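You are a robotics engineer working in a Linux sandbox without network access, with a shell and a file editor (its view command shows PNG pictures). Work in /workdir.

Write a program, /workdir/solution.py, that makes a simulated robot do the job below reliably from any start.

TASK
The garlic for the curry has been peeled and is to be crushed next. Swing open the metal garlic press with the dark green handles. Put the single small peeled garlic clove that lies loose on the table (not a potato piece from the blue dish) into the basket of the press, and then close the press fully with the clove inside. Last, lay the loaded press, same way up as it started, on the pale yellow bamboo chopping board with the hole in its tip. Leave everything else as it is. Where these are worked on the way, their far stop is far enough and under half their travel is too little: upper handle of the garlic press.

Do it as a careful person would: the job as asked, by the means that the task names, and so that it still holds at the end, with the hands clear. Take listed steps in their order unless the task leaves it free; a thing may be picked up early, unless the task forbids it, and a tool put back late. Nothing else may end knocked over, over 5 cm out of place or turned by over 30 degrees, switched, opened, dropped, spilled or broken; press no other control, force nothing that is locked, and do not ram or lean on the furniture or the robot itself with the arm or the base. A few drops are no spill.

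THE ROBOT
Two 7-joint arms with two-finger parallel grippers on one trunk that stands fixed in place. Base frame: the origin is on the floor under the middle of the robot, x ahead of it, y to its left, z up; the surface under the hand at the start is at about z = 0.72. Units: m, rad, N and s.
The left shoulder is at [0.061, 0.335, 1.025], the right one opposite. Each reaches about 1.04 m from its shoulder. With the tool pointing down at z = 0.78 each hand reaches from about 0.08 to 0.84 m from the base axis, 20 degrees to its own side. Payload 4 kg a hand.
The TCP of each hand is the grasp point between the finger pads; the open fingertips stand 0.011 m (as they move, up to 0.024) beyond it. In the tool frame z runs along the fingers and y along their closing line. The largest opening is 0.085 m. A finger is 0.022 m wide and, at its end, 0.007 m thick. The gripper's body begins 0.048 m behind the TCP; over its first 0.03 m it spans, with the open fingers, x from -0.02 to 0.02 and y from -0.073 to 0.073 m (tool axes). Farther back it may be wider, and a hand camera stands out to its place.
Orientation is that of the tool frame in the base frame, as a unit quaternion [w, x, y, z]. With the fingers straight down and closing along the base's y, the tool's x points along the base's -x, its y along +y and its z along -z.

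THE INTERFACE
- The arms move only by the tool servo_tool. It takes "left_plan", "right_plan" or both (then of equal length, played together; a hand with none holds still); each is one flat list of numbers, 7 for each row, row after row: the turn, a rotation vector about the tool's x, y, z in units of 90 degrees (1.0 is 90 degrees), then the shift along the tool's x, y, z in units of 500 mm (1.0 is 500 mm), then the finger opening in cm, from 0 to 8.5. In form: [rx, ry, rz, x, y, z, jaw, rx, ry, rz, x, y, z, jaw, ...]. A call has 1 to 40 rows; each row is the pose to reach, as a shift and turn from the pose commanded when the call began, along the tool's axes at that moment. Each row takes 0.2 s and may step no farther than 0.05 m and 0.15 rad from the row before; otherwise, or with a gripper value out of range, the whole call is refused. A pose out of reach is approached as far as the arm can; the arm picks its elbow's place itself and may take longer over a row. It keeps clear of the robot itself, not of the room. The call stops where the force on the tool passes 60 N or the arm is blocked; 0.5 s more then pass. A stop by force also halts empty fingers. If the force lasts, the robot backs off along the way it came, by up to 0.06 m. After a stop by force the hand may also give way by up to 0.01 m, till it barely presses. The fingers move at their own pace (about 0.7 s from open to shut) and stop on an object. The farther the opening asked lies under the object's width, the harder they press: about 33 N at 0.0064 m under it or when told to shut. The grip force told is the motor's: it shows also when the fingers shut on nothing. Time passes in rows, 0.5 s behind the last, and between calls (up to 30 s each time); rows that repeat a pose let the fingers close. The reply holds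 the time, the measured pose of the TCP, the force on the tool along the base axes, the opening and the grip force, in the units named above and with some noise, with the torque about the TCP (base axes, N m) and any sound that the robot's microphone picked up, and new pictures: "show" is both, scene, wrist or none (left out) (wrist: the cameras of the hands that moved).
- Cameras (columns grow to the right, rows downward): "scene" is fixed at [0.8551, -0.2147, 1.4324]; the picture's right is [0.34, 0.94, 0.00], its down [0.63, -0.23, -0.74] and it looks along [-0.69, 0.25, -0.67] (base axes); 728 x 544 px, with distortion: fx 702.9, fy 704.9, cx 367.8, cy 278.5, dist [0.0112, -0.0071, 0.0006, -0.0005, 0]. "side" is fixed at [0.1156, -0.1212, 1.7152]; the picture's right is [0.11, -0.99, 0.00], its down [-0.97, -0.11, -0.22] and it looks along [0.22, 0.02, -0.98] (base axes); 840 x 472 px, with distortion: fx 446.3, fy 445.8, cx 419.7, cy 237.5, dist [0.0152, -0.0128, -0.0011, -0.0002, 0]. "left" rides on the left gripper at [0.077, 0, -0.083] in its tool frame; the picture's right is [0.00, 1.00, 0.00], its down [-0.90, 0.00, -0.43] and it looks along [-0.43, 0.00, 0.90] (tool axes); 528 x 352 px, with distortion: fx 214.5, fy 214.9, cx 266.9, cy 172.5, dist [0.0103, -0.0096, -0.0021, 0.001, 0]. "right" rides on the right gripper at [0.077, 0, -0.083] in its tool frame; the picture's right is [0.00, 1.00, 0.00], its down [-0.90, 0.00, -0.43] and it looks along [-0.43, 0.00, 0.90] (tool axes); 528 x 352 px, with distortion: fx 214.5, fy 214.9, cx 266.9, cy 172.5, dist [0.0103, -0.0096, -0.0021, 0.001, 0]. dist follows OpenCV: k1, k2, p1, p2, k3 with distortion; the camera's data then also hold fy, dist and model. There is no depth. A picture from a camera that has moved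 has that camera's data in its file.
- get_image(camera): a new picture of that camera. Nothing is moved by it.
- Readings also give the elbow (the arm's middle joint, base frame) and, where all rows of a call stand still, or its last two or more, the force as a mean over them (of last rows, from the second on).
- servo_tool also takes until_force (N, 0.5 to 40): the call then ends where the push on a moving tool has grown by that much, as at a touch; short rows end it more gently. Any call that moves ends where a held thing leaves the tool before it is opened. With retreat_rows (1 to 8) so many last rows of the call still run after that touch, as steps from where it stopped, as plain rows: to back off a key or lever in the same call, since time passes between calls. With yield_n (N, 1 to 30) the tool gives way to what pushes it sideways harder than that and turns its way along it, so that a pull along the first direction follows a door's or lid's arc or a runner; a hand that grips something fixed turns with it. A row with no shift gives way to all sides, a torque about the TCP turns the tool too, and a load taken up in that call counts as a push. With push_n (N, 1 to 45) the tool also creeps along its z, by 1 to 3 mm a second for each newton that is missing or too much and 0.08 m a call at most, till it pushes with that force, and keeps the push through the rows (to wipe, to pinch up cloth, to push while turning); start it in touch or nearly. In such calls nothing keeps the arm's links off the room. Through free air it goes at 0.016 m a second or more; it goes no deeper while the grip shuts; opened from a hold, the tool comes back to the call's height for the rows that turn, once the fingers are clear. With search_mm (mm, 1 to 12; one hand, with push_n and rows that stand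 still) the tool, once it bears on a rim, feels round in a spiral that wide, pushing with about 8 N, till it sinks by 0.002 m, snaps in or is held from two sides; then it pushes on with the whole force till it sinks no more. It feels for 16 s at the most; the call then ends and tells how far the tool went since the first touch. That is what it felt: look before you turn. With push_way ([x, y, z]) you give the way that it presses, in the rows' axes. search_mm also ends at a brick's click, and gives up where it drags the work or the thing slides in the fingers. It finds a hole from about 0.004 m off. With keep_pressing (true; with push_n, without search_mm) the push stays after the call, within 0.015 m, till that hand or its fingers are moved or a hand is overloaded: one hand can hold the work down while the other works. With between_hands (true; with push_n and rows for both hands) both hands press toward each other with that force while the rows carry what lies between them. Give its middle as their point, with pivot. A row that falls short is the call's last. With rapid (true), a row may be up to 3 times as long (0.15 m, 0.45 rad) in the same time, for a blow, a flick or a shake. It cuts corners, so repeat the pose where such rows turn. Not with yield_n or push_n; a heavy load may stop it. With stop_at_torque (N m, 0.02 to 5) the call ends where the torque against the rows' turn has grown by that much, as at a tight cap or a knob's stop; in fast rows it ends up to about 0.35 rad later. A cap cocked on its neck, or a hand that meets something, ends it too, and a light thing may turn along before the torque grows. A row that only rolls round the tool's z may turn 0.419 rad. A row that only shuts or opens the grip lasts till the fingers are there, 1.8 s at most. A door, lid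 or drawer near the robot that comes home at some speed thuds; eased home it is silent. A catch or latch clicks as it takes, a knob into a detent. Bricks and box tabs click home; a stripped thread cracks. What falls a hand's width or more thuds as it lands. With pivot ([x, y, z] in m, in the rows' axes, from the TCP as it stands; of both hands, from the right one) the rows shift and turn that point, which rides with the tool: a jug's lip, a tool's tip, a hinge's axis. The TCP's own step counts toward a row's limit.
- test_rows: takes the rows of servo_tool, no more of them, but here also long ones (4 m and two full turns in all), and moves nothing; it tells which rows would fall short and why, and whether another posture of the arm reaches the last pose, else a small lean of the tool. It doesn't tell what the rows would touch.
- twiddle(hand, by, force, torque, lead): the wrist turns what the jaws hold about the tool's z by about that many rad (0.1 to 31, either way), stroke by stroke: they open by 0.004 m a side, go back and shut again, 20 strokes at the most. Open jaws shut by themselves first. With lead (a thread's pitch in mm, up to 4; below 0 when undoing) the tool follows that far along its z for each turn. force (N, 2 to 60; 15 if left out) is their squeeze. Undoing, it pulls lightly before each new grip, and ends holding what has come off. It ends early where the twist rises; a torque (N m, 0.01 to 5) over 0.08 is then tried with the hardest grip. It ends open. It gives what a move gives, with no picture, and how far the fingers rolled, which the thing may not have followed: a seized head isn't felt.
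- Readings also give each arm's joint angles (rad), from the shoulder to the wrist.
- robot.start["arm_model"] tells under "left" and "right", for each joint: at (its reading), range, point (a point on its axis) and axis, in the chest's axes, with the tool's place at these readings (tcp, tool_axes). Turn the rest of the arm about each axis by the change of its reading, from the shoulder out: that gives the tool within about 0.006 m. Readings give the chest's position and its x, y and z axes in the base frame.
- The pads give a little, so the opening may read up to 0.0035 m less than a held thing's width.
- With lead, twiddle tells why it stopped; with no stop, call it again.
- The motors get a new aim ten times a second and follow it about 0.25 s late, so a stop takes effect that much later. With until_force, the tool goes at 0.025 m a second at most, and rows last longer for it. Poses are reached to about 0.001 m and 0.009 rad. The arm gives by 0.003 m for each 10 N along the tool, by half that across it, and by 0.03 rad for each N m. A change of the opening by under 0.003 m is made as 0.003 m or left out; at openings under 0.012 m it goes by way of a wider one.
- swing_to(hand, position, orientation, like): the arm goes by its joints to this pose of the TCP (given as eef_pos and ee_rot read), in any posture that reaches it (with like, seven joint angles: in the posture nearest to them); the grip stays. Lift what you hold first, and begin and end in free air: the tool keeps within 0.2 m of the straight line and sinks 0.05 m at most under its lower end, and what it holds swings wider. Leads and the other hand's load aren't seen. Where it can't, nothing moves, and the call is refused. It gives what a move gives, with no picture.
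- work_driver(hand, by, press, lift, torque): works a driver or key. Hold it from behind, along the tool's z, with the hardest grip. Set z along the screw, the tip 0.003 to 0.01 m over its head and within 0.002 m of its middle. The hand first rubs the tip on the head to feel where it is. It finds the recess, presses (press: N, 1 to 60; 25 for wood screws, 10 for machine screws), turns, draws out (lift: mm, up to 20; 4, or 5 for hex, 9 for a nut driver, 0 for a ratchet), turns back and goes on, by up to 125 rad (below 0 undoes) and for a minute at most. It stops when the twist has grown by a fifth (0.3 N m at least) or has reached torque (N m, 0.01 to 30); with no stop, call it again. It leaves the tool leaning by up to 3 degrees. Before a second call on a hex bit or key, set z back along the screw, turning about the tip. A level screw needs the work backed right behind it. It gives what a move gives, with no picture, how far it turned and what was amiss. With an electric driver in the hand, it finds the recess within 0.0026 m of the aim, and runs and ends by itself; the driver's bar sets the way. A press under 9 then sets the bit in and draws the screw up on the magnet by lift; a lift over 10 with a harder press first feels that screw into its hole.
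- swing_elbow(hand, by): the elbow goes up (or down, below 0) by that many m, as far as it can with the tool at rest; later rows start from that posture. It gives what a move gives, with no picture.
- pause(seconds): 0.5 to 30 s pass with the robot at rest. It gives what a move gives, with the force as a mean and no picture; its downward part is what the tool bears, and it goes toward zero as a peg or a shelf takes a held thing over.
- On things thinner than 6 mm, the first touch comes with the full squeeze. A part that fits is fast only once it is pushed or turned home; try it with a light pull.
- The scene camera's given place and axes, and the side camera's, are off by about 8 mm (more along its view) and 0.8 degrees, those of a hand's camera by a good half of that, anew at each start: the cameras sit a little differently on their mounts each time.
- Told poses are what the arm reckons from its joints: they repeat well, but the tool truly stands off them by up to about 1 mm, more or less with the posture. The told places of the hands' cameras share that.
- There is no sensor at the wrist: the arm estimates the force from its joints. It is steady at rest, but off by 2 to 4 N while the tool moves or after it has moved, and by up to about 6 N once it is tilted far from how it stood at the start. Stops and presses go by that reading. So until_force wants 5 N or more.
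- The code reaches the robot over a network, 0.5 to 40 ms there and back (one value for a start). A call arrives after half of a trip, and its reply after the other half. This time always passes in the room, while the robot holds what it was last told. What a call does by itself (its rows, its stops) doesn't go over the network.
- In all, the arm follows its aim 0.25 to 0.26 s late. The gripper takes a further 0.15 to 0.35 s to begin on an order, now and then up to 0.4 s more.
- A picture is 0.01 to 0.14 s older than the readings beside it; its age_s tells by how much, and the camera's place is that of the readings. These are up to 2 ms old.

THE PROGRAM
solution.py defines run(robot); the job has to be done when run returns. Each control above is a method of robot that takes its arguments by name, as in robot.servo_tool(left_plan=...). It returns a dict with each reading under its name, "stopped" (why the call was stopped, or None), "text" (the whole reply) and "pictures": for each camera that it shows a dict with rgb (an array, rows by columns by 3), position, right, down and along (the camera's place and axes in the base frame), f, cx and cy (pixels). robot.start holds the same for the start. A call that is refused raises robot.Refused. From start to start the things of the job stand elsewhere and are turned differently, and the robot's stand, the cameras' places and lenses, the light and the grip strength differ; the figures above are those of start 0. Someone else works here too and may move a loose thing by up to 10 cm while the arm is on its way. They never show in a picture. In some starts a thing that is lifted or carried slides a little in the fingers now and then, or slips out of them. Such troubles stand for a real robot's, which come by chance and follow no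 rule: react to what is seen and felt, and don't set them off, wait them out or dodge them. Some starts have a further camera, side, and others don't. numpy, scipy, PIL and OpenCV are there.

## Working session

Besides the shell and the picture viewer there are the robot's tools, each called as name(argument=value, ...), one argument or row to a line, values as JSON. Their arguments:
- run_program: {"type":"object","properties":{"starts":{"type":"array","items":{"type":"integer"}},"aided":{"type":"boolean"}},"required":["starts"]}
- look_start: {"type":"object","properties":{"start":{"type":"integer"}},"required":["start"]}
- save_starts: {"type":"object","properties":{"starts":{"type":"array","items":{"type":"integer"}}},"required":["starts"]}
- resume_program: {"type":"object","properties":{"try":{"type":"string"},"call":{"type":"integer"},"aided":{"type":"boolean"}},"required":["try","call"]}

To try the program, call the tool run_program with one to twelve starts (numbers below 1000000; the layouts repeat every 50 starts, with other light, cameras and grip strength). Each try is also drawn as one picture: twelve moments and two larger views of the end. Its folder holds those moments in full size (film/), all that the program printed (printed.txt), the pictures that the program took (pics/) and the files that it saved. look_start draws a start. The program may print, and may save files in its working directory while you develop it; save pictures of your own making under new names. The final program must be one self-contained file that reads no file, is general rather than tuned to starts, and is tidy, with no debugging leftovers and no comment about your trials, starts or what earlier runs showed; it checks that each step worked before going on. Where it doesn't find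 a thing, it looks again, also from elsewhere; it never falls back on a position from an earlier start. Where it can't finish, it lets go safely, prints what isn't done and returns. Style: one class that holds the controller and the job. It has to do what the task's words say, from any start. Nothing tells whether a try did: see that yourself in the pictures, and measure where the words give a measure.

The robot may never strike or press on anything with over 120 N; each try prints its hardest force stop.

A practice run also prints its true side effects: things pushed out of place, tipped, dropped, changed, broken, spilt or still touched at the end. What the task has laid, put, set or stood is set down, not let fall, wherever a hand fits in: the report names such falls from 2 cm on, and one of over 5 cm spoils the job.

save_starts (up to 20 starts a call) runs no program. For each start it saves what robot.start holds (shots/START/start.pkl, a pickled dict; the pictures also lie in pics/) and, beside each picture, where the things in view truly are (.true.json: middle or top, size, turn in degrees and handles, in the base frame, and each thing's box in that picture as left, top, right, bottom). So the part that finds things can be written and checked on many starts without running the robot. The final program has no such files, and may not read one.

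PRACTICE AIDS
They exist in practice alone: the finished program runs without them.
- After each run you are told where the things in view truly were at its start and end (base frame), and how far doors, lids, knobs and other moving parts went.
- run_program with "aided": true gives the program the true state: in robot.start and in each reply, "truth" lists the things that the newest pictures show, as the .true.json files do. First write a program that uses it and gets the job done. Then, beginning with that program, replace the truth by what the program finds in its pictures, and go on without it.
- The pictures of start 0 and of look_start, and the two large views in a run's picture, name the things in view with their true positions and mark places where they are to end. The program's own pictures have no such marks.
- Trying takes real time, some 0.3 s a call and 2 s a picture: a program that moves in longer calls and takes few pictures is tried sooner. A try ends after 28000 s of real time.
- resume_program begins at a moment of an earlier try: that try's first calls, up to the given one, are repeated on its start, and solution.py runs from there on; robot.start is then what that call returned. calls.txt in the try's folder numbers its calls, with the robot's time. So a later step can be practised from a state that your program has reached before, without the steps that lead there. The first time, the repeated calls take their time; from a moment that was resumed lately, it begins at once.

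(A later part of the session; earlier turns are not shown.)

```bash
cd /workdir; cat src/c.py
```

```text
    # ------------------------------------------------------------------ the camera

    def look(self, vantage=None):
        if vantage is not None:
            self.move(*self.way_to(vantage))
        return self.make_view({**self.reply, **self.robot.get_image(camera="left")})

    def make_view(self, reply):
        """The left picture with its camera, the colour measures in use and what the hand leaves free."""
        picture = reply["pictures"]["left"]
        tool = np.stack([picture["right"], picture["down"], picture["along"]], 1) @ MOUNT_AXES.T
        smooth = cv2.GaussianBlur(picture["rgb"].astype(np.float32), (0, 0), 0.7)
        red, green, blue = cv2.split(smooth)
        redness = (red - green) / (red + green + 20)
        greenness = (2 * green - red - blue) / (red + green + blue + 30)
        view = SimpleNamespace(
            picture=picture, tool=tool, tcp=np.array(reply["left_eef_pos"]),
            jaw=reply["left_gripper_width"], red=red, green=green, redness=redness,
            glow=1.7 * red - 0.7 * blue, yellow=np.minimum(red, green) - blue,
            sleeve=np.clip(greenness / 0.04, 0, 1) * np.clip((0.02 - redness) / 0.03, 0, 1))
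        view.free = self.beside_gripper(view)
        return view

    @staticmethod
    def project_tool(view, points, mount):
        """Pixels of points in the tool frame; mount is the camera's offset (m) and twist (rad)."""
        axes = MOUNT_AXES @ Rotation.from_rotvec(mount[3:6]).as_matrix()
        seen = (points - MOUNT - MOUNT_AXES @ mount[:3]) @ axes
        depth = np.maximum(seen[..., 2], 0.005)
        x, y = seen[..., 0] / depth, seen[..., 1] / depth
        picture = view.picture
        k1, k2, p1, p2, k3 = picture.get("dist", np.zeros(5))
        r2 = np.minimum(x * x + y * y, 3.0)
        gain = 1 + r2 * (k1 + r2 * (k2 + r2 * k3))
        near = r2 < 3.0
        column = x * gain + near * (2 * p1 * x * y + p2 * (r2 + 2 * x * x))
        row = y * gain + near * (2 * p2 * x * y + p1 * (r2 + 2 * y * y))
        return np.stack([picture["f"] * column + picture["cx"],
                         picture.get("fy", picture["f"]) * row + picture["cy"]], -1)

    def project(self, view, points, mount=None):
        return self.project_tool(view, (points - view.tcp) @ view.tool, self.mount if mount is None else mount)

    def beside_gripper(self, view):
        inner, tip = view.jaw / 2, finger_reach(view.jaw)
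        finger = [(0.012, inner + y, tip + z) for y in (-0.001, 0.009) for z in (0.001, -0.04)]
        links = [(0.014, inner - 0.001, tip - 0.034), (0.014, inner + 0.03, tip - 0.036),
                 (0.02, inner - 0.002, tip - 0.04), (0.02, 0.003, -0.055), (0.014, 0.075, -0.065)]
        free = np.ones(view.red.shape, np.uint8)
        for part, side in product((np.array(finger), np.array(links)), (1, -1)):
            corners = np.vstack([part * [1, side, 1], part * [-1, side, 1]])
            cover(free, self.project_tool(view, corners, self.mount), 0)
        return cv2.erode(free, np.ones((5, 5), np.uint8), borderValue=0).astype(np.float32)

    def shade(self, view, parts):
        """The pixels that convex parts cover, with a small margin."""
        mask = np.zeros(view.red.shape, np.uint8)
        for pixels in self.project(view, parts):
            cover(mask, pixels, 1)
        return cv2.dilate(mask, disc(7)) > 0

    def from_above(self, view, images, height, corner=MAP_CORNER, size=MAP_SIZE, cell=CELL):
        """Pictures laid onto a level plane, indexed [x, y], and last the cells that they really show."""
        x, y = (corner[k] + cell * np.arange(round(size[k] / cell)) for k in (0, 1))
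        pixels = self.project(view, columns(x[:, None], y, TABLE + height)).astype(np.float32)
        *laid, free = (cv2.remap(image, pixels, None, cv2.INTER_LINEAR) for image in (*images, view.free))
        return *laid, free > 0.99

    # ------------------------------------------------------------------ fitting outlines

    @staticmethod
    def silhouette(view, pixels):
        """Points on the visible outline of convex parts: (corner, next corner, share, outward normal).

        The end of a sleeve counts as outline against the bar that comes out of it.
        """
        size = pixels.shape[1]
        hulls = [size * index + cv2.convexHull(part.astype(np.float32), returnPoints=False)[:, 0]
                 for index, part in enumerate(pixels)]
        first, second = np.concatenate(hulls), np.concatenate([np.roll(hull, -1) for hull in hulls])
        pixels = pixels.reshape(-1, 2)
        sides = pixels[second] - pixels[first]
        lengths = np.hypot(*sides.T) + 1e-9
        outward = sides[:, ::-1] * [1, -1] / lengths[:, None]
        counts = np.minimum(lengths // 3, 80).astype(int)
        edge = np.repeat(np.arange(len(first)), counts)
        share = np.concatenate([(np.arange(count) + 0.5) / max(count, 1) for count in counts])[:, None]
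        points = pixels[first[edge]] + sides[edge] * share
        keep = sample(view.free, points) > 0.99
        owner = first // size
        outside = (((points + 2 * outward[edge])[:, None] - pixels[first]) * outward).sum(2)
        for part in range(len(hulls)):
            sleeve_end = (owner[edge] < 2) & (part == owner[edge] + 2)
            keep &= (outside[:, owner == part] >= 0).any(1) | sleeve_end
        return first[edge][keep], second[edge][keep], share[keep], outward[edge][keep]

    @staticmethod
    def outline_points(pixels, outline):
        first, second, share, _ = outline
        pixels = pixels.reshape(-1, 2)
        return pixels[first] * (1 - share) + pixels[second] * share

    @staticmethod
    def edges_near(image, points, normals, reach):
        """Offsets along the normals to the sharpest dark-to-bright step, and its strength."""
        steps = np.arange(-reach, reach + 0.01, 0.5)
        line = points[:, None] + normals[:, None] * steps[:, None]
        half = 0.75 * normals[:, None]
        rise = sample(image, line + half) - sample(image, line - half)
        best, top = rise.argmax(1), rise.max(1)
        weight = np.clip(rise - 0.6 * top[:, None], 0, None) * (abs(steps - steps[best, None]) < 2)
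        offsets = (weight * steps).sum(1) / (weight.sum(1) + 1e-9)
        return offsets, top * (best > 0) * (best < len(steps) - 1)

    def snap(self, models, guess, spread, reaches):
        """Move parameters until the outlines of models lie on the edges in their pictures.

        A model is a picture, a function from the parameters to the pixels of its corners, and one
        from these pixels to its outline. spread is how far each parameter may be from the guess.
        """
        values, stiffness = np.array(guess, float), 1 / np.square(spread)
        for reach in reaches:
            slopes, gaps, weights = [], [], []
            for image, corners, outline_of in models:
                outline = outline_of(corners(values))
                points, *nudged = (self.outline_points(corners(values + nudge), outline)
                                   for nudge in 1e-5 * np.eye(len(values) + 1, len(values), -1))
                offsets, strength = self.edges_near(image, points, outline[3], reach)
                slopes.append(((np.array(nudged) - points) * outline[3]).sum(2).T / 1e-5)
                gaps.append(offsets)
                weights.append(np.clip(strength / 40, 0, 1) ** 2)
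            slopes, gaps, weights = np.vstack(slopes), np.concatenate(gaps), np.concatenate(weights)
            change = np.zeros(len(values))
            for _ in range(6):
                trust = weights / (1 + np.square((gaps - slopes @ change) / (0.25 * reach)))
                change = np.linalg.solve(slopes.T @ (slopes * trust[:, None]) + np.diag(stiffness),
                                         slopes.T @ (trust * gaps) + stiffness * (guess - values))
            values += change
        return values

    def edge_match(self, model, values):
        """Share of a model's outline that its picture bears out; a short outline counts less."""
        image, corners, outline_of = model
        outline = outline_of(corners(values))
        offsets, strength = self.edges_near(image, self.outline_points(corners(values), outline), outline[3], 3)
        return (np.clip(strength / 30, 0, 1) * (abs(offsets) < 1.8)).sum() / (len(offsets) + 25)

    def finger_model(self, view):
        """Edges of the wide open fingers; the parameters are the camera's mount."""
        inner, outer, tip = 0.0423, 0.0502, finger_reach(0.085)
        ends = np.array([(0.0105, outer - 0.001, tip), (0.0105, inner + 0.002, tip),
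                         (0.007, inner, tip + 0.0005), (-0.007, inner, tip + 0.0005),
                         (-0.0092, inner, tip - 0.006), (-0.0092, inner, tip - 0.032),
                         (0.0105, outer, tip - 0.008), (0.0105, outer, tip - 0.001)])
        ends = np.vstack([ends, (ends * [1, -1, 1])[::-1]])
        first = np.repeat(np.arange(0, len(ends), 2), 10)
        share = np.tile(np.linspace(0, 1, 10), len(ends) // 2)[:, None]
        pixels = self.project_tool(view, ends, np.zeros(6))
        sides = pixels[first + 1] - pixels[first]
        outline = first, first + 1, share, sides[:, ::-1] * [-1, 1] / np.hypot(*sides.T)[:, None]
        return view.glow, partial(self.project_tool, view, ends), lambda pixels: outline

    def calibrate_by_fingers(self, views):
        """Find where the camera really sits on the hand."""
        models = [self.finger_model(view) for view in views]
        _, corners, outline_of = models[0]
        outline = outline_of(None)
        shifts = np.mgrid[-10:11, -10:11, -18:19:2, :1, :1, :1].reshape(6, -1).T * 0.001
        points = np.array([self.outline_points(corners(shift), outline) for shift in shifts])
        contrast = sum(np.clip(sample(view.glow, points + 2 * outline[3])
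                               - sample(view.glow, points - 2 * outline[3]), -20, 60).mean(1) for view in views)
        self.mount = self.snap(models, shifts[contrast.argmax()], [0.003] * 3 + [0.002] * 3, (3, 2, 2))
        for view in views:
            view.free = self.beside_gripper(view)

    def calibrate_by_board(self, views):
        """Find how the camera is twisted: the board has to lie at one place in all the views."""
        def corners(view, values):
            return self.project(view, self.board_parts(values[6:]), values)

        models = [self.finger_model(view) for view in views]
        models += [(-view.green, partial(corners, view), partial(self.silhouette, view)) for view in views]
        spread = [0.003] * 3 + [0.005] * 3 + [0.01, 0.01, 0.1]
        values = self.snap(models, np.r_[self.mount, self.board], spread, (4, 3, 2, 2))
        self.mount, self.board = values[:6], values[6:]

    # ------------------------------------------------------------------ seeing the press

    def floor_under(self, press):
        middle = along(press, PRESS_LENGTH / 2)
        on_board = self.board is not None and np.linalg.norm(middle - self.board[:2]) < BOARD_RADII.min()
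        return BOARD_HEIGHT * on_board

    @staticmethod
    def press_parts(press, floor):
        """The corners of the press's parts in the base frame, sixteen for each part."""
        lower, upper = Rotation.from_euler("ZY", [[press[2], 0], [press[2], -press[3]]]).as_matrix()
        parts = []
        for swings, start, end, half, bottom, top, cut in PARTS:
            section = [(half, bottom + cut), (half, top - cut), (half - cut, top), (half - cut, bottom)]
            corners = [(u, side * v, z - HINGE_HEIGHT) for u in (start, end) for side in (1, -1) for v, z in section]
            parts.append(np.array(corners) @ (upper if swings else lower).T)
        return np.array(parts) + at_height(press, floor + HINGE_HEIGHT)

    def press_colours(self, view, press, floor):
        """How well green sleeves, a grey bar and the basket's walls show where they should."""
        tops = self.press_parts(press, floor)[:, 2::4].reshape(-1, 2, 2, 3).mean(2)
        share = np.linspace(0.06, 0.94, 12)[:, None]
        pixels = self.project(view, tops[:, :1] * (1 - share) + tops[:, 1:] * share)
        shown, green = sample(view.free, pixels) > 0.99, sample(view.sleeve, pixels)
        grey = np.clip((0.3 - sample(view.redness, pixels)) / 0.15, 0, 1) * (1 - 0.7 * green)
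        sleeves, bars = ([0], [2]) if press[3] < np.pi / 3 else ([0, 1], [3])
        across = np.linspace(-0.019, 0.019, 20)[:, None] * way(press[2] + np.pi / 2)
        pixels = self.project(view, at_height(along(press, [[0.015], [0.028], [0.04]]) + across, floor + RIM_HEIGHT))
        walls = np.clip(abs(np.diff(sample(view.green, pixels))).sum(1) / 100, 0, 1)
        walls_shown = (sample(view.free, pixels) > 0.99).all(1)
        return min((green * shown)[sleeves].sum() / (shown[sleeves].sum() + 0.5),
                   ((grey * shown)[bars].sum() + 0.6) / (shown[bars].sum() + 1),
                   ((walls * walls_shown).sum() + 0.45) / (walls_shown.sum() + 0.5))

    def fit_press(self, view, guess):
        floor = self.floor_under(guess)
        model = (view.glow, lambda press: self.project(view, self.press_parts(press, floor)),
                 partial(self.silhouette, view))
        swings = SHUT < guess[3] < WIDE_OPEN
        press = self.snap([model], guess, [0.02, 0.02, 0.2, 0.2 if swings else 1e-4], (8, 5, 3, 2))
        press[3] = np.clip(press[3], 0, WIDE_OPEN) if swings else guess[3]
        return self.edge_match(model, press) * self.press_colours(view, press, floor) - 0.04 * swings, press

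    def press_guesses(self, view):
        """Poses that would explain the green patches in a view."""
        for opening, height, slant in ((0, 0.032, 1), (AJAR, 0.08, np.cos(AJAR)), (WIDE_OPEN, 0.008, 1)):
            sleeve, shown = self.from_above(view, [view.sleeve], height)
            patches = sorted(blobs(ndimage.binary_opening((sleeve > 0.5) & shown), 40), key=np.sum)
            for middle, axis, length, _ in (extent(patch, MAP_CORNER, CELL) for patch in patches[-2:]):
                hidden = abs(SLEEVE_LENGTH - length) / 2
                for heading, slide in product((axis, axis + np.pi), (hidden, -hidden) if hidden > 0.005 else (0,)):
                    to_hinge = slant * (PRESS_LENGTH - SLEEVE_LENGTH / 2) + slide
                    yield np.r_[middle - to_hinge * way(heading), heading, opening]

    def see_press(self, views):
        """The pose that fits best; one close to the last known pose is believed more readily."""
        known = [] if self.press is None else [np.r_[self.press[:3], opening] for opening in
                                               (0, 0.7 * AJAR, 1.4 * AJAR, WIDE_OPEN)]
        fits = [(PRESS_MATCH, None)]
        for view in views:
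            for guess in (*known, *self.press_guesses(view)):
                match, press = self.fit_press(view, guess)
                fits.append((match + 0.12 * (bool(known) and not has_moved(self.press, press, PRESS_LENGTH)), press))
        return max(fits, key=lambda fit: fit[0])[1]

    def basket_is_filled(self, view):
        """Whether a smooth pale lump hides the sieve in the middle of the basket."""
        return True

    # ------------------------------------------------------------------ seeing the board and the clove

    @staticmethod
    def board_parts(board):
        angles = board[2] + np.linspace(0, 2 * np.pi, len(BOARD_RADII), endpoint=False)
        rim = board[:2] + BOARD_RADII[:, None] * way(angles)
        return np.vstack([at_height(rim, BOARD_HEIGHT), at_height(rim, 0.4 * BOARD_HEIGHT)])[None]

    def board_guesses(self, view):
        """Poses where a pale patch has the board's shape."""
        red, green, yellow, shown = self.from_above(view, [view.red, view.green, view.yellow], BOARD_HEIGHT)
        pale = np.clip((green - 0.5 * red) / 50, 0, 1) * (0.6 + 0.4 * np.clip(yellow / 25, 0, 1))
        evidence = ((pale - 0.5) * shown).astype(np.float32)
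        x, y = np.mgrid[-42:43, -42:43] * CELL
        headings = np.linspace(0, 2 * np.pi, len(BOARD_RADII), endpoint=False)
        scores = []
        for heading in headings:
            beyond = np.hypot(x, y) - np.interp(np.arctan2(y, x) - heading, headings, BOARD_RADII, period=2 * np.pi)
            hole = np.hypot(x - BOARD_HOLE * np.cos(heading), y - BOARD_HOLE * np.sin(heading)) < 0.005
            shape = (beyond < 0.015) * np.where(beyond < 0, 0.3 + 0.7 * (beyond > -0.015), -1) - 6 * hole
            scores.append(cv2.filter2D(evidence, -1, shape, borderType=cv2.BORDER_CONSTANT))
        best = np.max(scores, 0)
        peaks = np.argwhere(best == ndimage.maximum_filter(best, 25))
        for i, j in sorted(peaks, key=lambda peak: best[tuple(peak)])[-2:]:
            yield np.r_[MAP_CORNER + CELL * np.array([i, j]), headings[np.argmax([s[i, j] for s in scores])]]

    def fit_board(self, view, guess):
        model = -view.green, lambda board: self.project(view, self.board_parts(board)), partial(self.silhouette, view)
        board = self.snap([model], guess, [0.02, 0.02, 0.1], (10, 6, 4, 3))
        return self.edge_match(model, board), board

    def shows_hole(self, view, board):
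        around = np.vstack([[0, 0], 0.012 * way(np.arange(6) * np.pi / 3)])
        pixels = self.project(view, at_height(along(board, BOARD_HOLE) + around, BOARD_HEIGHT))
        green = sample(view.green, pixels)
        return sample(view.free, pixels).min() > 0.99 and green[0] < 0.85 * np.median(green[1:])

    def see_board(self, views):
        """Away from its last known place, the board has to show its hole to be believed."""
        known = [] if self.board is None else [self.board]
        fits = [(BOARD_MATCH, None)]
        for view in views:
            for guess in (*known, *self.board_guesses(view)):
                match, board = self.fit_board(view, guess)
                if known and not has_moved(self.board, board, 0.05) or self.shows_hole(view, board):
                    fits.append((match, board))
        return max(fits, key=lambda fit: fit[0])[1]

    def cloves_in(self, view):
        """Sharp pale lumps of a clove's size with bare table round them, each with how sure that is."""
        cell = CELL / 2
        press = self.shade(view, self.press_parts(self.press, self.floor_under(self.press))).astype(np.float32)
        redness, green, press, shown = self.from_above(view, [view.redness, view.green, press], 0.0055, cell=cell)
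        shown &= press < 0.5
        table = cv2.morphologyEx(redness * shown, cv2.MORPH_CLOSE, disc(19))
        for blob in blobs((redness < 0.55 * table) & (table > 0.1) & shown, 50):
            middle, heading, length, width = extent(blob, MAP_CORNER, cell)
            if not (0.016 < length < 0.038 and 0.008 < width < 0.024):
                continue
            distance = cv2.distanceTransform((~blob).astype(np.uint8), cv2.DIST_L2, 3)
            ring = (distance > 2) & (distance < 5) & shown
            around, inside = np.median(redness[ring]) if ring.any() else 0, np.median(redness[blob])
            if inside > 0.3 * around or np.median(green[blob]) < np.median(green[ring]):
                continue
            bare = np.mean(redness[ring] > 0.5 * around)
            whole = shown[(distance > 0) & (distance < 2)].mean()
            size = np.exp(-np.square((length - 0.027) / 0.009) - np.square((width - 0.015) / 0.007))
            loose = middle[0] > self.table_edge - 0.005 and self.room[0][self.cells(middle)] > -0.01
            yield size * bare ** 4 * whole ** 4 * (1 if loose else 0.3), np.r_[middle, heading]

    def see_clove(self, views):
        """A lump counts where the clove was last seen, or where two views agree on it."""
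        lumps = [lump for view in views for lump in self.cloves_in(view) if lump[0] > CLOVE_MATCH]
        known = [] if self.clove is None else [(0.5, self.clove)]
        votes = [(0, 0, None)]
        for own, clove in lumps:
            agreeing = [sure for sure, other in lumps + known if np.linalg.norm(other[:2] - clove[:2]) < 0.008]
            if len(agreeing) > 1:
                votes.append((sum(agreeing), own, clove))
        return max(votes, key=lambda vote: vote[:2])[2]

    def search(self, see, name, views, last_seen=None):
        """What see finds in the views; failing that, it looks from nearby and then from all round."""
        nearby = [] if last_seen is None else [
            hand_pose(np.clip(last_seen[:2] + offset, [0.27, -0.22], [0.56, 0.34]), TRAVEL_HEIGHT, yaw)
            for offset, yaw in (([0, 0], self.where()[3]), ([0, 0.06], 1.2), ([0.04, -0.04], 2.8))]
        found = see(views)
        for viewpoint in (*nearby, *SEARCH):
            if found is None:
                views.append(self.look(viewpoint))
                found = see(views)
        if found is None:
            raise RuntimeError(f"{name} is nowhere to be seen")
        return found
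```

```bash
cd /workdir; cat src/d.py src/e.py
```

```text
    # ------------------------------------------------------------------ free room

    def find_table_edge(self, views):
        """Where the table begins: it is plain red, and the floor before it is striped."""
        plain = 0
        for view in views:
            shades = np.log(cv2.GaussianBlur(view.red, (0, 0), 1.5) + 20)
            grain, redness, shown = self.from_above(view, [np.hypot(*np.gradient(shades)), view.redness], 0)
            red = (redness > 0.2) & shown
            plain += ndimage.binary_opening(red & (grain < max(2.2 * np.median(grain[red]), 0.006)), disc(5))
        self.table_edge = MAP_CORNER[0] + CELL * np.argwhere(max(blobs(plain > 1, 1), key=np.sum))[:, 0].min()

    def map_room(self, views):
        """Map, level by level, the distance to the things that stay put.

        A point is free if some view shows the red table, the press or the board right through it.
        Above the highest level at which the views agree on a place's colours it is free as well.
        """
        job_things = self.press_parts(self.press, 0), self.board_parts(self.board)
        laid = []
        for view in views:
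            patches = blobs(ndimage.binary_opening(view.redness > 0.2, disc(5)), 600)
            through = np.any(patches + [self.shade(view, parts) for parts in job_things], 0).astype(np.float32)
            laid.append([self.from_above(view, [through, view.red, view.green], level * LEVEL) for level in range(LEVELS)])
        through, red, green, shown = np.moveaxis(np.array(laid), 2, 0)
        taken = ~(through * shown > 0.5).any(0)
        taken[:, :int((self.table_edge - MAP_CORNER[0]) / CELL) + 2] = False
        taken &= ndimage.binary_dilation(ndimage.binary_opening(taken[0], disc(3)), disc(5))
        count = np.maximum(shown.sum(0), 1)
        discord = sum((np.square(colour - (colour * shown).sum(0) / count) * shown).sum(0) for colour in (red, green))
        discord = np.sqrt(ndimage.uniform_filter(discord / np.maximum(count - 1, 1), (1, 9, 9)) + 1)
        agreeing = taken & (discord < discord.min(0) + 8)
        tops = ndimage.median_filter((agreeing * np.arange(LEVELS)[:, None, None]).max(0), 7)
        self.room = np.ones((LEVELS + 1, *tops.shape))
        for level in range(LEVELS):
            things = blobs(ndimage.binary_opening(taken[level] & (level <= ndimage.maximum_filter(tops, 5))), 70)
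            if things:
                inside = np.any(things, 0)
                self.room[level] = CELL * (ndimage.distance_transform_edt(~inside) - ndimage.distance_transform_edt(inside))

    def cells(self, points):
        cells = np.round((points[..., :2] - MAP_CORNER) / CELL).astype(int)
        return tuple(np.moveaxis(np.clip(cells, 0, np.array(self.room.shape[1:]) - 1), -1, 0))

    def gap_to_things(self, points):
        """Level distance from points (x, y, height) to the board and all that stays put."""
        levels = np.clip((points[..., 2] - 0.004) // LEVEL, 0, LEVELS).astype(int)
        gaps = self.room[(levels, *self.cells(points))]
        for distance, radius in ((0, 0.088), (0.07, 0.039)):
            to_board = np.linalg.norm(points[..., :2] - along(self.board, distance), axis=-1) - radius
            gaps = np.where(points[..., 2] < BOARD_HEIGHT + 0.004, np.minimum(gaps, to_board), gaps)
        return gaps

    @staticmethod
    def gap_to_open_press(points, press):
        """Level distance from points to the parts of the open press that reach up to them."""
        offsets = points[..., :2] - press[..., None, :2]
        forward, aside = (np.sum(offsets * way(press[..., None, 2] + turn), -1) for turn in (0, np.pi / 2))
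        height = points[..., 2] - 0.006
        front = np.select([height < 0.013, height < HINGE_HEIGHT + 0.006], [PRESS_LENGTH - 0.01, 0.04],
                          (height - HINGE_HEIGHT) / np.tan(WIDE_OPEN) + 0.012 * (height < 0.08))
        gaps = np.hypot(forward - np.clip(forward, PRESS_LENGTH * np.cos(WIDE_OPEN), front), aside) - 0.016
        return np.where(height < HINGE_HEIGHT + PRESS_LENGTH * np.sin(WIDE_OPEN), gaps, 1.0)

    @staticmethod
    def clearance(poses, bulk, gap_to):
        """For each hand pose, the least gap that the discs of its bulk leave."""
        points = np.einsum("nij,kj->nki", tool_axes(poses), bulk[:, :3]) + poses[:, None, :3]
        points[..., 2] -= abs(np.sin(poses[:, None, 4])) * bulk[:, 3]
        return (gap_to(points) - bulk[:, 3]).min(1)

    def carry(self, goal, load, lowest, open_press=None):
        """Take what is held to above the goal, as low as the things on the way allow."""
        here, bulk = self.where(), np.vstack([hand_bulk(self.jaw), load])
        vias = [here[:2], goal[:2]] + [(here[:2] + goal[:2]) / 2 + 0.04 * np.array(offset)
                                       for offset in product(range(-3, 4), repeat=2)]
        best = np.inf, None
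        for lift, via, shares in product((lowest, 0.033, 0.046, 0.065, 0.09, 0.19), vias, ((0, 1), (0, 0), (1, 1), (0.5, 0.5))):
            height = self.resting_height + max(lift, lowest)
            turning = [np.r_[via, height, here[3] + share * (goal[3] - here[3]), 0] for share in shares]
            route = [raised(here, height), *turning, raised(goal, height)]
            cost = height + 0.03 * (np.linalg.norm(via - here[:2]) + np.linalg.norm(via - goal[:2]))
            if cost < best[0]:
                poses = self.path([route[0], *route], 0.015, 0.15)
                gaps = self.clearance(poses, bulk, self.gap_to_things)
                if open_press is not None:
                    gaps = np.minimum(gaps, self.clearance(poses, bulk, partial(self.gap_to_open_press, press=open_press)))
                wanted = min(0.012, gaps[0], gaps[-1])
                off_table = max(min(self.table_edge + 0.05, here[0], goal[0]) - via[0], 0)
                cost += 20 * max(wanted - gaps.min(), 0) + 20 * max(-gaps.min(), 0) + 5 * off_table
                best = min(best, (cost, route), key=lambda option: option[0])
        self.move(*best[1], step=0.018)
        if not self.holds():
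            raise RuntimeError("what was carried has left the fingers")

    # ------------------------------------------------------------------ where the hand takes hold

    @staticmethod
    def handle_hold(press, opening, back=0.0):
        """The hand holding the upper handle by its sides at that opening, or drawn back from there."""
        lean, depth = HANDLE_LEAN - opening, 0.015 + back
        forward = HANDLE_GRIP * np.cos(opening) - 0.003 * np.sin(opening) + depth * np.sin(lean)
        height = HANDLE_GRIP * np.sin(opening) + 0.003 * np.cos(opening) + depth * np.cos(lean)
        return hand_pose(along(press, forward), HINGE_HEIGHT + height + 0.001 * np.sin(opening), press[..., 2], lean)

    def carrying_hold(self, press, flip):
        height = self.floor_under(press) + 0.003 + finger_reach(0.022)
        return hand_pose(along(press, CARRY_GRIP), height, press[2] + flip)

    def carrying_plan(self, places, flips):
        """The way round to grip the press, and which of the places to take it to."""
        def effort(plan):
            flip, place = plan
            ends = np.array([self.carrying_hold(press, flip) for press in (self.press, place)])
            turns = abs(ends[1, 3] - ends[0, 3]) + 0.15 * abs(ends[0, 3] - self.where()[3])
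            return turns + 0.7 * (flip == 0) + 10 * np.sum(~yaw_is_usable(ends))
        return min(product(flips, places), key=effort)

    def clove_holds(self):
        """Hand poses round the clove, and how much each is frowned on for its twist and tight room."""
        twists = np.radians([0, 15, -15, 30, -30] * 2)
        yaws = self.clove[2] + twists + np.repeat([0, np.pi], 5)
        holds = hand_pose(self.clove, 0.0025 + finger_reach(0.014), yaws)
        tight = np.clip(0.006 - self.clearance(holds, hand_bulk(JAW_READY), self.gap_to_things), 0, None)
        return holds, 0.02 * abs(twists) + tight + ~yaw_is_usable(holds)

    def cramping(self, holds, presses):
        """How far the open press, at each of its poses, comes too near the hand at each hold."""
        return np.array([np.clip(0.015 - self.clearance(hold[None], hand_bulk(JAW_READY),
                                                        partial(self.gap_to_open_press, press=presses)), 0, None)
                         for hold in holds])

    # ------------------------------------------------------------------ where the press is worked

    def awkwardness(self, presses):
        """How badly each pose of the press suits the work, in metres of room that it lacks."""
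        base = along(presses[:, None], np.linspace(0, PRESS_LENGTH, 10))
        lacks = [2 * (self.table_edge + 0.035 - base[..., 0].min(1)),
                 1.5 * (0.036 - self.gap_to_things(columns(base[..., 0], base[..., 1], 0)).min(1))]
        for opening, back in product((0, WIDE_OPEN), (0, 0.04)):
            holds = self.handle_hold(presses, opening, back)
            lacks.append(0.2 * (0.005 - self.clearance(holds, hand_bulk(JAW_READY), self.gap_to_things)))
        if not self.loaded:
            holds, frowns = self.clove_holds()
            lacks.append((frowns[:, None] + 2 * self.cramping(holds, presses)).min(0) - frowns.min())
            lacks.append(0.05 - np.linalg.norm(base - self.clove[:2], axis=-1).min(1))
        wrist = along(presses, 0.42)
        lacks.append(0.3 * (np.linalg.norm(wrist - LEFT_SHOULDER, axis=1) - 0.68))
        lacks.append(0.3 * (0.16 - np.linalg.norm(wrist - LEFT_SHOULDER * [1, -1], axis=1)))
        lacks.append(0.015 * abs(wrap(presses[:, 2] - np.radians(248))))
        return np.clip(lacks, 0, None).sum(0)

    def can_swing(self, press):
        arc = [self.handle_hold(press, opening) for opening in np.linspace(0, WIDE_OPEN, 8)]
        first, last = (self.handle_hold(press, opening, 0.04) for opening in (0, WIDE_OPEN))
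        poses = self.path([self.where(), *self.way_to(first), *arc, last], 0.25, 0.8)
        return yaw_is_usable(first) and "left hand would fall short" not in self.robot.test_rows(left_plan=self.rows(poses))

    def work_place(self):
        """The best pose for working the press; None if it lies well enough as it is."""
        grid = np.mgrid[0.24:0.66:0.01, -0.04:0.3:0.01, 230:271:5, :1].reshape(4, -1).T * [1, 1, np.pi / 180, 0]
        grid[:, 3] = self.press[3]
        costs = self.awkwardness(grid) + 0.01 * np.linalg.norm(grid[:, :2] - self.press[:2], axis=1)
        staying = self.awkwardness(self.press[None])[0] - 0.012
        for _ in range(25):
            if staying < costs.min():
                if self.can_swing(self.press):
                    return None
                staying = np.inf
            place = grid[costs.argmin()]
            if all(self.can_swing(place + [0, 0, turn, 0]) for turn in (-0.04, 0.04)):
                return place
            costs[(np.linalg.norm(grid[:, :2] - place[:2], axis=1) < 0.025) & (grid[:, 2] == place[2])] = np.inf
        raise RuntimeError("there is no place where the arm can work the press")

    # ------------------------------------------------------------------ checking

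    def press_is_as_thought(self, view):
        before, self.press = self.press, self.search(self.see_press, "the press", [view], self.press)
        return not has_moved(before, self.press, PRESS_LENGTH) and abs(self.press[3] - before[3]) < 2 * SHUT

    def clove_is_as_thought(self, view):
        before = self.clove
        self.clove = self.search(self.see_clove, "the clove", [view], self.clove)
        self.clove[2] = before[2] + wrap(self.clove[2] - before[2], np.pi)
        return not has_moved(before, self.clove, 0.015)

    def board_beside_press(self, view, press, floor):
        view.free[self.shade(view, self.press_parts(press, floor))] = 0
        return self.see_board([view])

    def check_basket(self):
        """Look at the press from over its lower handle; if it is open, see whether it is loaded."""
        for _ in range(4):
            view = self.look(hand_pose(along(self.press, 0.04), 0.16, self.press[2] + np.pi))
            if self.press_is_as_thought(view):
                self.loaded = self.basket_is_filled(view) if self.press[3] == WIDE_OPEN else self.loaded
                return
        raise RuntimeError("the press does not lie still")

    def lies_on_board(self):
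        off_middle = np.linalg.norm(along(self.press, PRESS_LENGTH / 2) - self.board[:2])
        return off_middle < 0.025

    # ------------------------------------------------------------------ the steps

    def survey(self):
        self.move(RIGHT_PARKED, side="right")
        self.jaw = 0.085
        views = [self.make_view(self.robot.start)] + [self.look(viewpoint) for viewpoint in SURVEY]
        self.calibrate_by_fingers(views)
        self.board = self.search(self.see_board, "the board", views)
        self.calibrate_by_board(views)
        self.press = self.search(self.see_press, "the press", views)
        self.find_table_edge(views)
        self.map_room(views)
        self.clove = self.search(self.see_clove, "the clove", views)
        self.jaw = JAW_READY

    def pick_up_press(self, places):
        """Grip the press from above; give the way round it is gripped, or None if it has moved."""
        flip, _ = self.carrying_plan(places, (np.pi, 0))
        for height in (0.16, 0.095):
            if not self.press_is_as_thought(self.look(raised(self.carrying_hold(self.press, flip), height))):
                return None
        hold = self.carrying_hold(self.press, flip)
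        self.move(*self.way_to(raised(hold, 0.075)))
        self.grasp(hold, "the press", 0.017, 0.027)
        self.resting_height = hold[2] - self.floor_under(self.press)
        return flip

    def carry_press(self, place, flip):
        lengths = np.linspace(0.005, PRESS_LENGTH - 0.008, 9)
        load = columns((lengths - CARRY_GRIP) * -np.cos(flip), 0, self.resting_height, np.where(lengths < 0.06, 0.018, 0.013))
        self.carry(self.carrying_hold(place, flip), load, 0.02)
        self.press = place

    def put_down_press(self, flip):
        hold = self.carrying_hold(self.press, flip)
        self.set_down(hold, JAW_READY)
        self.back_off(0.05)
        view = self.look(raised(hold, 0.16))
        self.press_is_as_thought(view)
        return view

    def lies_ready(self):
        """Whether the press can be worked where it lies; if not, it is laid elsewhere."""
        place = self.work_place()
        if place is None:
            return True
        flip = self.pick_up_press([place])
        if flip is not None:
            self.carry_press(place, flip)
            self.put_down_press(flip)
        return False

    def take_handle(self):
        if not self.press_is_as_thought(self.look(self.handle_hold(self.press, self.press[3], 0.04))):
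            return False
        self.move(*self.way_to(self.handle_hold(self.press, self.press[3], 0.04)))
        self.grasp(self.handle_hold(self.press, self.press[3]), "the upper handle", 0.017, 0.027)
        return True

    def swing_handle(self, start, end, pace=0.06, touch=None):
        openings = np.linspace(start, end, int(abs(end - start) / pace) + 2)[1:]
        return self.move(*[self.handle_hold(self.press, opening) for opening in openings], touch=touch)

    def leave_handle(self):
        self.grip(JAW_READY)
        self.back_off(0.045)

    def open_press(self):
        if self.lies_ready() and self.take_handle():
            self.swing_handle(self.press[3], WIDE_OPEN - 0.035)
            self.press[3] = WIDE_OPEN
            self.leave_handle()
            self.check_basket()

    def load_clove(self):
        if not self.lies_ready():
            return
        holds, frowns = self.clove_holds()
        to_basket = hand_pose(self.press, 0, self.press[2] + np.pi)[3]
        choice = np.argmin(frowns + 2 * self.cramping(holds, self.press[None])[:, 0] + 0.001 * abs(holds[:, 3] - to_basket))
        for height in (0.15, 0.075):
            if not self.clove_is_as_thought(self.look(raised(self.clove_holds()[0][choice], height))):
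                return
        hold = self.clove_holds()[0][choice]
        self.move(*self.way_to(raised(hold, 0.05)))
        self.grasp(hold, "the clove", 0.0115, 0.02)
        self.resting_height = hold[2]
        for distance in (0.09, BASKET):
            self.carry(hand_pose(along(self.press, distance), 0, self.press[2] + np.pi),
                       [(0, 0, hold[2], 0.014)], 0.04, self.press)
            if not self.press_is_as_thought(self.look()):
                raise RuntimeError("the press has moved")
        drop = hand_pose(along(self.press, BASKET), RIM_HEIGHT + 0.0015 + finger_reach(0.014), self.press[2] + np.pi)
        self.move(raised(drop, drop[2] + 0.01))
        self.set_down(drop, 0.022)
        self.move(hand_pose(along(self.press, 0.06), drop[2] + 0.04, drop[3]), step=0.015)
        self.jaw = JAW_READY
        self.check_basket()

    def close_press(self):
        if not (self.lies_ready() and self.take_handle()):
            return
        pressing_from = min(self.press[3], np.radians(40))
        self.swing_handle(self.press[3], pressing_from)
        if self.swing_handle(pressing_from, np.radians(8), pace=0.02, touch=self.closing_force):
            self.closing_force = min(self.closing_force + 5, 35)
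        self.leave_handle()
        self.robot.pause(seconds=1.5)
        self.press[3] = 0
        self.press_is_as_thought(self.look())

    def board_places(self):
        return [np.r_[along(self.board, 0.004) - PRESS_LENGTH / 2 * way(heading), heading, 0]
                for heading in self.board[2] + np.array([0, np.pi])]

    def lay_on_board(self):
        over_board = hand_pose(self.board, TRAVEL_HEIGHT, self.press[2] + np.pi)
        self.board = self.search(self.see_board, "the board", [self.look(over_board)], self.board)
        flip = self.pick_up_press(self.board_places())
        if flip is None:
            return
        origin = self.press
        for _ in range(4):
            self.carry_press(self.carrying_plan(self.board_places(), [flip])[1], flip)
            board = self.board_beside_press(self.look(), self.press, self.where()[2] - self.resting_height)
            if board is None:
                break
            before, self.board = self.board, board
            if not has_moved(before, board, 0.05):
                view = self.put_down_press(flip)
                board = self.board_beside_press(view, self.press, BOARD_HEIGHT)
                self.board = board if board is not None else self.search(self.see_board, "the board", [], self.board)
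                return
        self.carry_press(origin, flip)
        self.put_down_press(flip)

    def next_step(self):
        """What is to be done now, and its name; None once the job is done."""
        if self.clove is None:
            return self.survey, "finding the press, the clove and the board"
        if not self.loaded and self.press[3] < WIDE_OPEN:
            return self.open_press, "opening the press"
        if not self.loaded:
            return self.load_clove, "putting the clove into the basket"
        if self.press[3] > SHUT:
            return self.close_press, "closing the press"
        if not self.lies_on_board():
            return self.lay_on_board, "laying the press on the board"
        return None

    def work(self):
        setbacks = Counter()
        for _ in range(40):
            if self.next_step() is None or max(setbacks.values(), default=0) > 3:
                break
            step, name = self.next_step()
            try:
                step()
            except (RuntimeError, self.robot.Refused) as trouble:
                setbacks[str(trouble)] += 1
                print(f"While {name}: {trouble}.")
                self.let_go()
        self.let_go()
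        left = self.next_step()
        print("The loaded press lies shut on the board." if left is None else f"Not done: {left[1]} and what follows it.")


def run(robot):
    GarlicPressJob(robot).work()
```

```bash
cd /workdir; cat dev/u.py dev/wrap.py dev/p.py dev/tile.py; ls runs/010_start0 runs/010_start0/pics | head -80; ls runs/023_start0/pics; cat runs/023_start0/trace.txt | head -100
```

```text
import sys,pickle,time,glob,json
exec(open('src/main.py').read())
np.set_printoptions(precision=1,suppress=True,linewidth=200)
class Fake:
    def __init__(s,start): s.start=start
def T(s): 
    d={}
    for t in s.get('truth',[]): d.setdefault(t['name'],{}).update(t)
    return d
def tp(s):
    t=T(s)
    if 'upper handle of the garlic press' not in t or 'garlic press' not in t: return None
    H=t['upper handle of the garlic press']; u=np.array(H['handles'][0])-H['pivot']
    yaw=np.arctan2(u[1],u[0]) if H['now']<40 else np.arctan2(-u[1],-u[0]) if H['now']>120 else np.radians(t['garlic press']['yaw'])
    return np.array([*H['pivot'][:2],yaw,np.radians(H['now'])])
def tc(s):
    c=T(s).get('peeled garlic clove'); return None if not c else np.r_[c['centre'][:2],np.radians(c['yaw'])]
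def tb(s):
    c=T(s).get('bamboo chopping board'); return None if not c or 'top' not in c else np.r_[np.array(c['top'][:2])-[.009,.002],np.radians(116)]
def err(p,t,per=2*np.pi):
    if p is None or t is None: return None
    d=p[:2]-t[:2]; return np.array([1e3*d@way(t[2]),1e3*d@way(t[2]+np.pi/2),np.degrees(wrap(p[2]-t[2],per)),*np.degrees(p[3:]-t[3:])])
def shot(n):
    s=pickle.load(open(f'shots/{n}/start.pkl','rb')); s['truth']=[]
    for f in glob.glob(f'shots/{n}/pics/*.true.json'): s['truth']+=json.load(open(f))['things']
    return s
def load(run):
    L=pickle.load(open(f'{run}/log.pkl','rb')); mount=None
    if isinstance(L,dict): L,mount=L['log'],L['mount']
    L=[s for s in L if 'left' in s.get('pictures',{})]
    j=GarlicPressJob(Fake(L[0]))
    if mount is not None: j.mount=mount
    else:
        c=[j.make_view(s) for s in L if s['left_gripper_width']>.084][:4] or [j.make_view(shot(0))]
        j.calibrate_by_fingers(c)
    return j,L,[j.make_view(s) for s in L]


import pickle as _pickle, time as _time, traceback as _tb


class _Recorder:
    def __init__(self, robot):
        self._r = robot; self.start = robot.start; self.Refused = robot.Refused; self.log = [dict(robot.start, call="start")]; self.where = ""

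    def __getattr__(self, name):
        def call(**kw):
            reply = getattr(self._r, name)(**kw)
            self.log.append({**{k: v for k, v in self.log[-1].items() if k.startswith("left_")}, **reply, "call": name, "kw": kw, "where": self.where})
            return reply
        return call


def run(robot):
    rec = _Recorder(robot); job = GarlicPressJob(rec); out = open("trace.txt", "w")
    def fmt(x):
        if isinstance(x, np.ndarray) and x.ndim == 1 and len(x) < 6: return str(np.round(x, 4).tolist())
        return str(x) if isinstance(x, (bool, np.bool_, float, int, str, type(None))) else "."
    def trace(name):
        f = getattr(job, name)
        def g(*a, **k):
            if name in STEPS: rec.where = name; print(len(rec.log) - 1, job.reply.get("t"), "==", name, file=out)
            r = f(*a, **k)
            if name not in STEPS:
                print(len(rec.log) - 1, job.reply.get("t"), "  ", name, "->", fmt(r), "w", job.reply["left_gripper_width"], "F", job.reply["left_ft_force"], "hand", fmt(job.where()), job.reply.get("stopped") or "", file=out, flush=True)
            return r
        setattr(job, name, g)
    STEPS = "survey open_press load_clove close_press lay_on_board let_go".split()
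    for n in STEPS + "see_press see_clove see_board work_place grasp carry set_down swing_handle basket_is_filled".split(): trace(n)
    try:
        job.work()
    except Exception:
        print(_tb.format_exc()[-900:])
    print("calls", len(rec.log), "t", job.reply.get("t"), "cpu", round(_time.process_time()))
    _pickle.dump(dict(log=rec.log, mount=job.mount, room=job.room, margin=job.table_edge), open("log.pkl", "wb"))
import re
def sub(f,a,b):
    s=open(f).read(); assert s.count(a)==1,(f,a,s.count(a)); open(f,'w').write(s.replace(a,b))
def between(f,a,b,new):
    s=open(f).read(); i=s.index(a); k=s.index(b,i) if b else len(s); open(f,'w').write(s[:i]+new+s[k:])
import sys,cv2,numpy as np
# tile.py cols scale files...
cols=int(sys.argv[1]); sc=float(sys.argv[2]); ims=[]
for f in sys.argv[3:]:
    crop=None
    if ':' in f: f,c=f.split(':'); crop=[int(x) for x in c.split(',')]
    im=cv2.imread(f)
    if crop: im=im[crop[1]:crop[3],crop[0]:crop[2]]
    im=cv2.resize(im,None,fx=sc,fy=sc,interpolation=cv2.INTER_CUBIC)
    cv2.putText(im,'/'.join(f.split('/')[-3:]).replace('/pics',''),(5,16),0,0.5,(0,255,0),1); ims.append(im)
h=max(i.shape[0] for i in ims); w=max(i.shape[1] for i in ims)
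ims=[cv2.copyMakeBorder(i,0,h-i.shape[0],0,w-i.shape[1],0) for i in ims]
while len(ims)%cols: ims.append(ims[0]*0)
cv2.imwrite('/tmp/t.png',np.vstack([np.hstack(ims[i:i+cols]) for i in range(0,len(ims),cols)]))
runs/010_start0:
calls.txt
film
film.png
log.pkl
pics
printed.txt
solution.py

runs/010_start0/pics:
000_left.json
000_left.png
000_right.json
000_right.png
000_scene.json
000_scene.png
000_side.json
000_side.png
002_left.json
002_left.png
002_scene.json
002_scene.png
004_left.json
004_left.png
005_left.json
005_left.png
006_left.json
006_left.png
008_left.json
008_left.png
011_left.json
011_left.png
011_scene.json
011_scene.png
014_left.json
014_left.png
015_left.json
015_left.png
015_scene.json
015_scene.png
016_left.json
016_left.png
016_scene.json
016_scene.png
017_left.json
017_left.png
019_left.json
019_left.png
019_scene.json
019_scene.png
020_left.json
020_left.png
020_scene.json
020_scene.png
021_left.json
021_left.png
021_scene.json
021_scene.png
023_left.json
023_left.png
023_scene.json
023_scene.png
024_left.json
024_left.png
024_scene.json
024_scene.png
025_left.json
025_left.png
026_left.json
026_left.png
029_left.json
029_left.png
030_left.json
030_left.png
031_left.json
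031_left.png
033_left.json
033_left.png
034_left.json
034_left.png
000_left.json
000_left.png
000_right.json
000_right.png
000_scene.json
000_scene.png
000_side.json
000_side.png
003_left.json
003_left.png
006_left.json
006_left.png
009_left.json
009_left.png
011_left.json
011_left.png
016_left.json
016_left.png
019_left.json
019_left.png
030_left.json
030_left.png
034_left.json
034_left.png
045_left.json
045_left.png
047_left.json
047_left.png
049_left.json
049_left.png
054_left.json
054_left.png
057_left.json
057_left.png
069_left.json
069_left.png
072_left.json
072_left.png
074_left.json
074_left.png
076_left.json
076_left.png
082_left.json
082_left.png
088_left.json
088_left.png
0 0.0 == survey
9 16.6    see_board -> [0.475, 0.1933, 2.0445] w 0.0853 F [-1.6, -0.5, -1.5] hand [0.4695, 0.1903, 0.2805, 3.0956, -0.0001] 
9 16.6    see_press -> [0.4417, -0.084, 2.8501, 0.0] w 0.0853 F [-1.6, -0.5, -1.5] hand [0.4695, 0.1903, 0.2805, 3.0956, -0.0001] 
9 16.6    see_clove -> [0.233, -0.1656, 1.9877] w 0.0853 F [-1.6, -0.5, -1.5] hand [0.4695, 0.1903, 0.2805, 3.0956, -0.0001] 
9 16.6 == open_press
11 16.6    work_place -> [0.37, 0.25, 4.4506, 0.0] w 0.0853 F [-1.6, -0.5, -1.5] hand [0.4695, 0.1903, 0.2805, 3.0956, -0.0001] 
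13 22.9    see_press -> [0.4434, -0.0826, 2.867, 0.0] w 0.0345 F [0.4, 0.6, 0.8] hand [0.3455, -0.0553, 0.16, 2.8547, 0.0017] 
15 24.4    see_press -> [0.4406, -0.0819, 2.8693, 0.0] w 0.0345 F [1.1, 0.0, 0.8] hand [0.3462, -0.0552, 0.0954, 2.8646, -0.0014] 
18 29.5    grasp -> None w 0.0232 F [-2.1, -0.6, 1.1] hand [0.3419, -0.0539, 0.0276, 2.8646, 0.0068] 
19 36.0    carry -> None w 0.0227 F [-1.9, 0.6, 0.3] hand [0.3427, 0.1511, 0.0493, 4.4542, 0.0] 
21 38.0    set_down -> None w 0.034 F [0.1, 2.3, -0.9] hand [0.3431, 0.1511, 0.049, 4.4542, 0.0] 
24 40.8    see_press -> [0.3671, 0.2537, 4.475, 0.0] w 0.0345 F [-1.0, 1.6, -1.0] hand [0.3435, 0.1516, 0.16, 4.447, 0.0068] 
24 40.8 == open_press
25 40.8    work_place -> None w 0.0345 F [-1.0, 1.6, -1.0] hand [0.3435, 0.1516, 0.16, 4.447, 0.0068] 
27 44.6    see_press -> [0.3695, 0.2531, 4.4576, 0.0] w 0.0345 F [-1.3, -1.4, 0.6] hand [0.3233, 0.0759, 0.0683, 4.4764, 0.8706] 
30 49.4    grasp -> None w 0.0227 F [0.5, -0.2, 2.1] hand [0.3308, 0.107, 0.0432, 4.4536, 0.871] 
31 57.3    swing_handle -> False w 0.0227 F [-1.3, 0.1, -2.8] hand [0.3923, 0.3433, 0.1511, 4.4606, -1.269] 
35 68.2    see_press -> [0.3659, 0.2522, 4.4821, 0.0] w 0.0345 F [-1.1, -0.5, 0.0] hand [0.3516, 0.1853, 0.1309, 1.3198, -0.0012] 
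37 69.4    see_press -> [0.3686, 0.2556, 4.4706, 2.1817] w 0.0345 F [-0.6, -0.3, -0.9] hand [0.3501, 0.184, 0.13, 1.337, 0.0] 
39 70.4    see_press -> [0.3692, 0.2579, 4.4685, 2.1817] w 0.0345 F [1.2, -0.2, -0.2] hand [0.3515, 0.188, 0.1302, 1.3282, 0.0088] 
39 70.4    basket_is_filled -> True w 0.0345 F [1.2, -0.2, -0.2] hand [0.3515, 0.188, 0.1302, 1.3282, 0.0088] 
39 70.4 == close_press
40 70.4    work_place -> None w 0.0345 F [1.2, -0.2, -0.2] hand [0.3515, 0.188, 0.1302, 1.3282, 0.0088] 
43 80.2    see_press -> None w 0.0345 F [-0.7, 1.1, -1.6] hand [0.4019, 0.3899, 0.1584, 4.4678, -1.3022] 
45 84.4    see_press -> [0.3687, 0.2552, 4.4641, 2.1817] w 0.0345 F [-0.1, 0.8, 0.4] hand [0.3683, 0.2578, 0.2396, 4.4714, -0.0012] 
48 92.5    grasp -> None w 0.0227 F [0.0, 1.3, 0.2] hand [0.3923, 0.3495, 0.148, 4.4627, -1.3131] 
49 98.2    swing_handle -> False w 0.0227 F [-3.2, 2.0, -1.0] hand [0.3431, 0.15, 0.1362, 4.468, 0.1792] 
50 104.5    swing_handle -> False w 0.0227 F [-0.9, 1.5, 0.3] hand [0.3318, 0.1118, 0.0637, 4.4584, 0.7302] 
54 106.9    see_press -> [0.3687, 0.2581, 4.4652, 0.0609] w 0.0345 F [0.0, 0.6, 1.5] hand [0.3238, 0.083, 0.0975, 4.4584, 0.7302] 
54 106.9 == lay_on_board
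56 116.2    see_board -> [0.4723, 0.1876, 2.0211] w 0.0345 F [-1.2, -0.8, -0.2] hand [0.4722, 0.1873, 0.2394, 1.327, 0.0] 
58 119.0    see_press -> [0.3679, 0.2568, 4.4676, 0.0603] w 0.0345 F [1.1, -2.1, -0.4] hand [0.3435, 0.1599, 0.1602, 1.3226, -0.0025] 
60 120.6    see_press -> [0.3691, 0.2559, 4.4568, 0.0] w 0.0345 F [-1.7, 0.4, 0.6] hand [0.3436, 0.1576, 0.0954, 1.3198, -0.0025] 
63 125.5    grasp -> None w 0.0227 F [0.3, 1.0, -1.8] hand [0.3434, 0.1573, 0.0282, 1.3126, -0.0024] 
64 129.2    carry -> None w 0.0227 F [-0.2, -0.7, -2.3] hand [0.4755, 0.1809, 0.0924, 2.0244, 0.0061] 
65 129.2    see_board -> [0.4728, 0.1872, 2.0622] w 0.0227 F [-0.2, -0.7, -2.3] hand [0.4755, 0.1809, 0.0924, 2.0244, 0.0061] 
67 133.5    set_down -> None w 0.0345 F [-0.7, -0.4, 1.6] hand [0.4764, 0.1802, 0.0399, 2.0227, 0.0004] 
70 136.3    see_press -> [0.4333, 0.2727, 5.1608, 0.0759] w 0.0345 F [-1.1, 0.7, -0.9] hand [0.4757, 0.1803, 0.1597, 2.0227, -0.0004] 
70 136.3    see_board -> [0.473, 0.1875, 2.0409] w 0.0345 F [-1.1, 0.7, -0.9] hand [0.4757, 0.1803, 0.1597, 2.0227, -0.0004] 
70 136.3 == let_go
```

```bash
cd /workdir; python3 dev/tile.py 2 1.4 runs/010_start0/pics/024_left.png runs/010_start0/pics/025_left.png runs/010_start0/pics/026_left.png runs/023_start0/pics/049_left.png
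```

```text
(no output)
```

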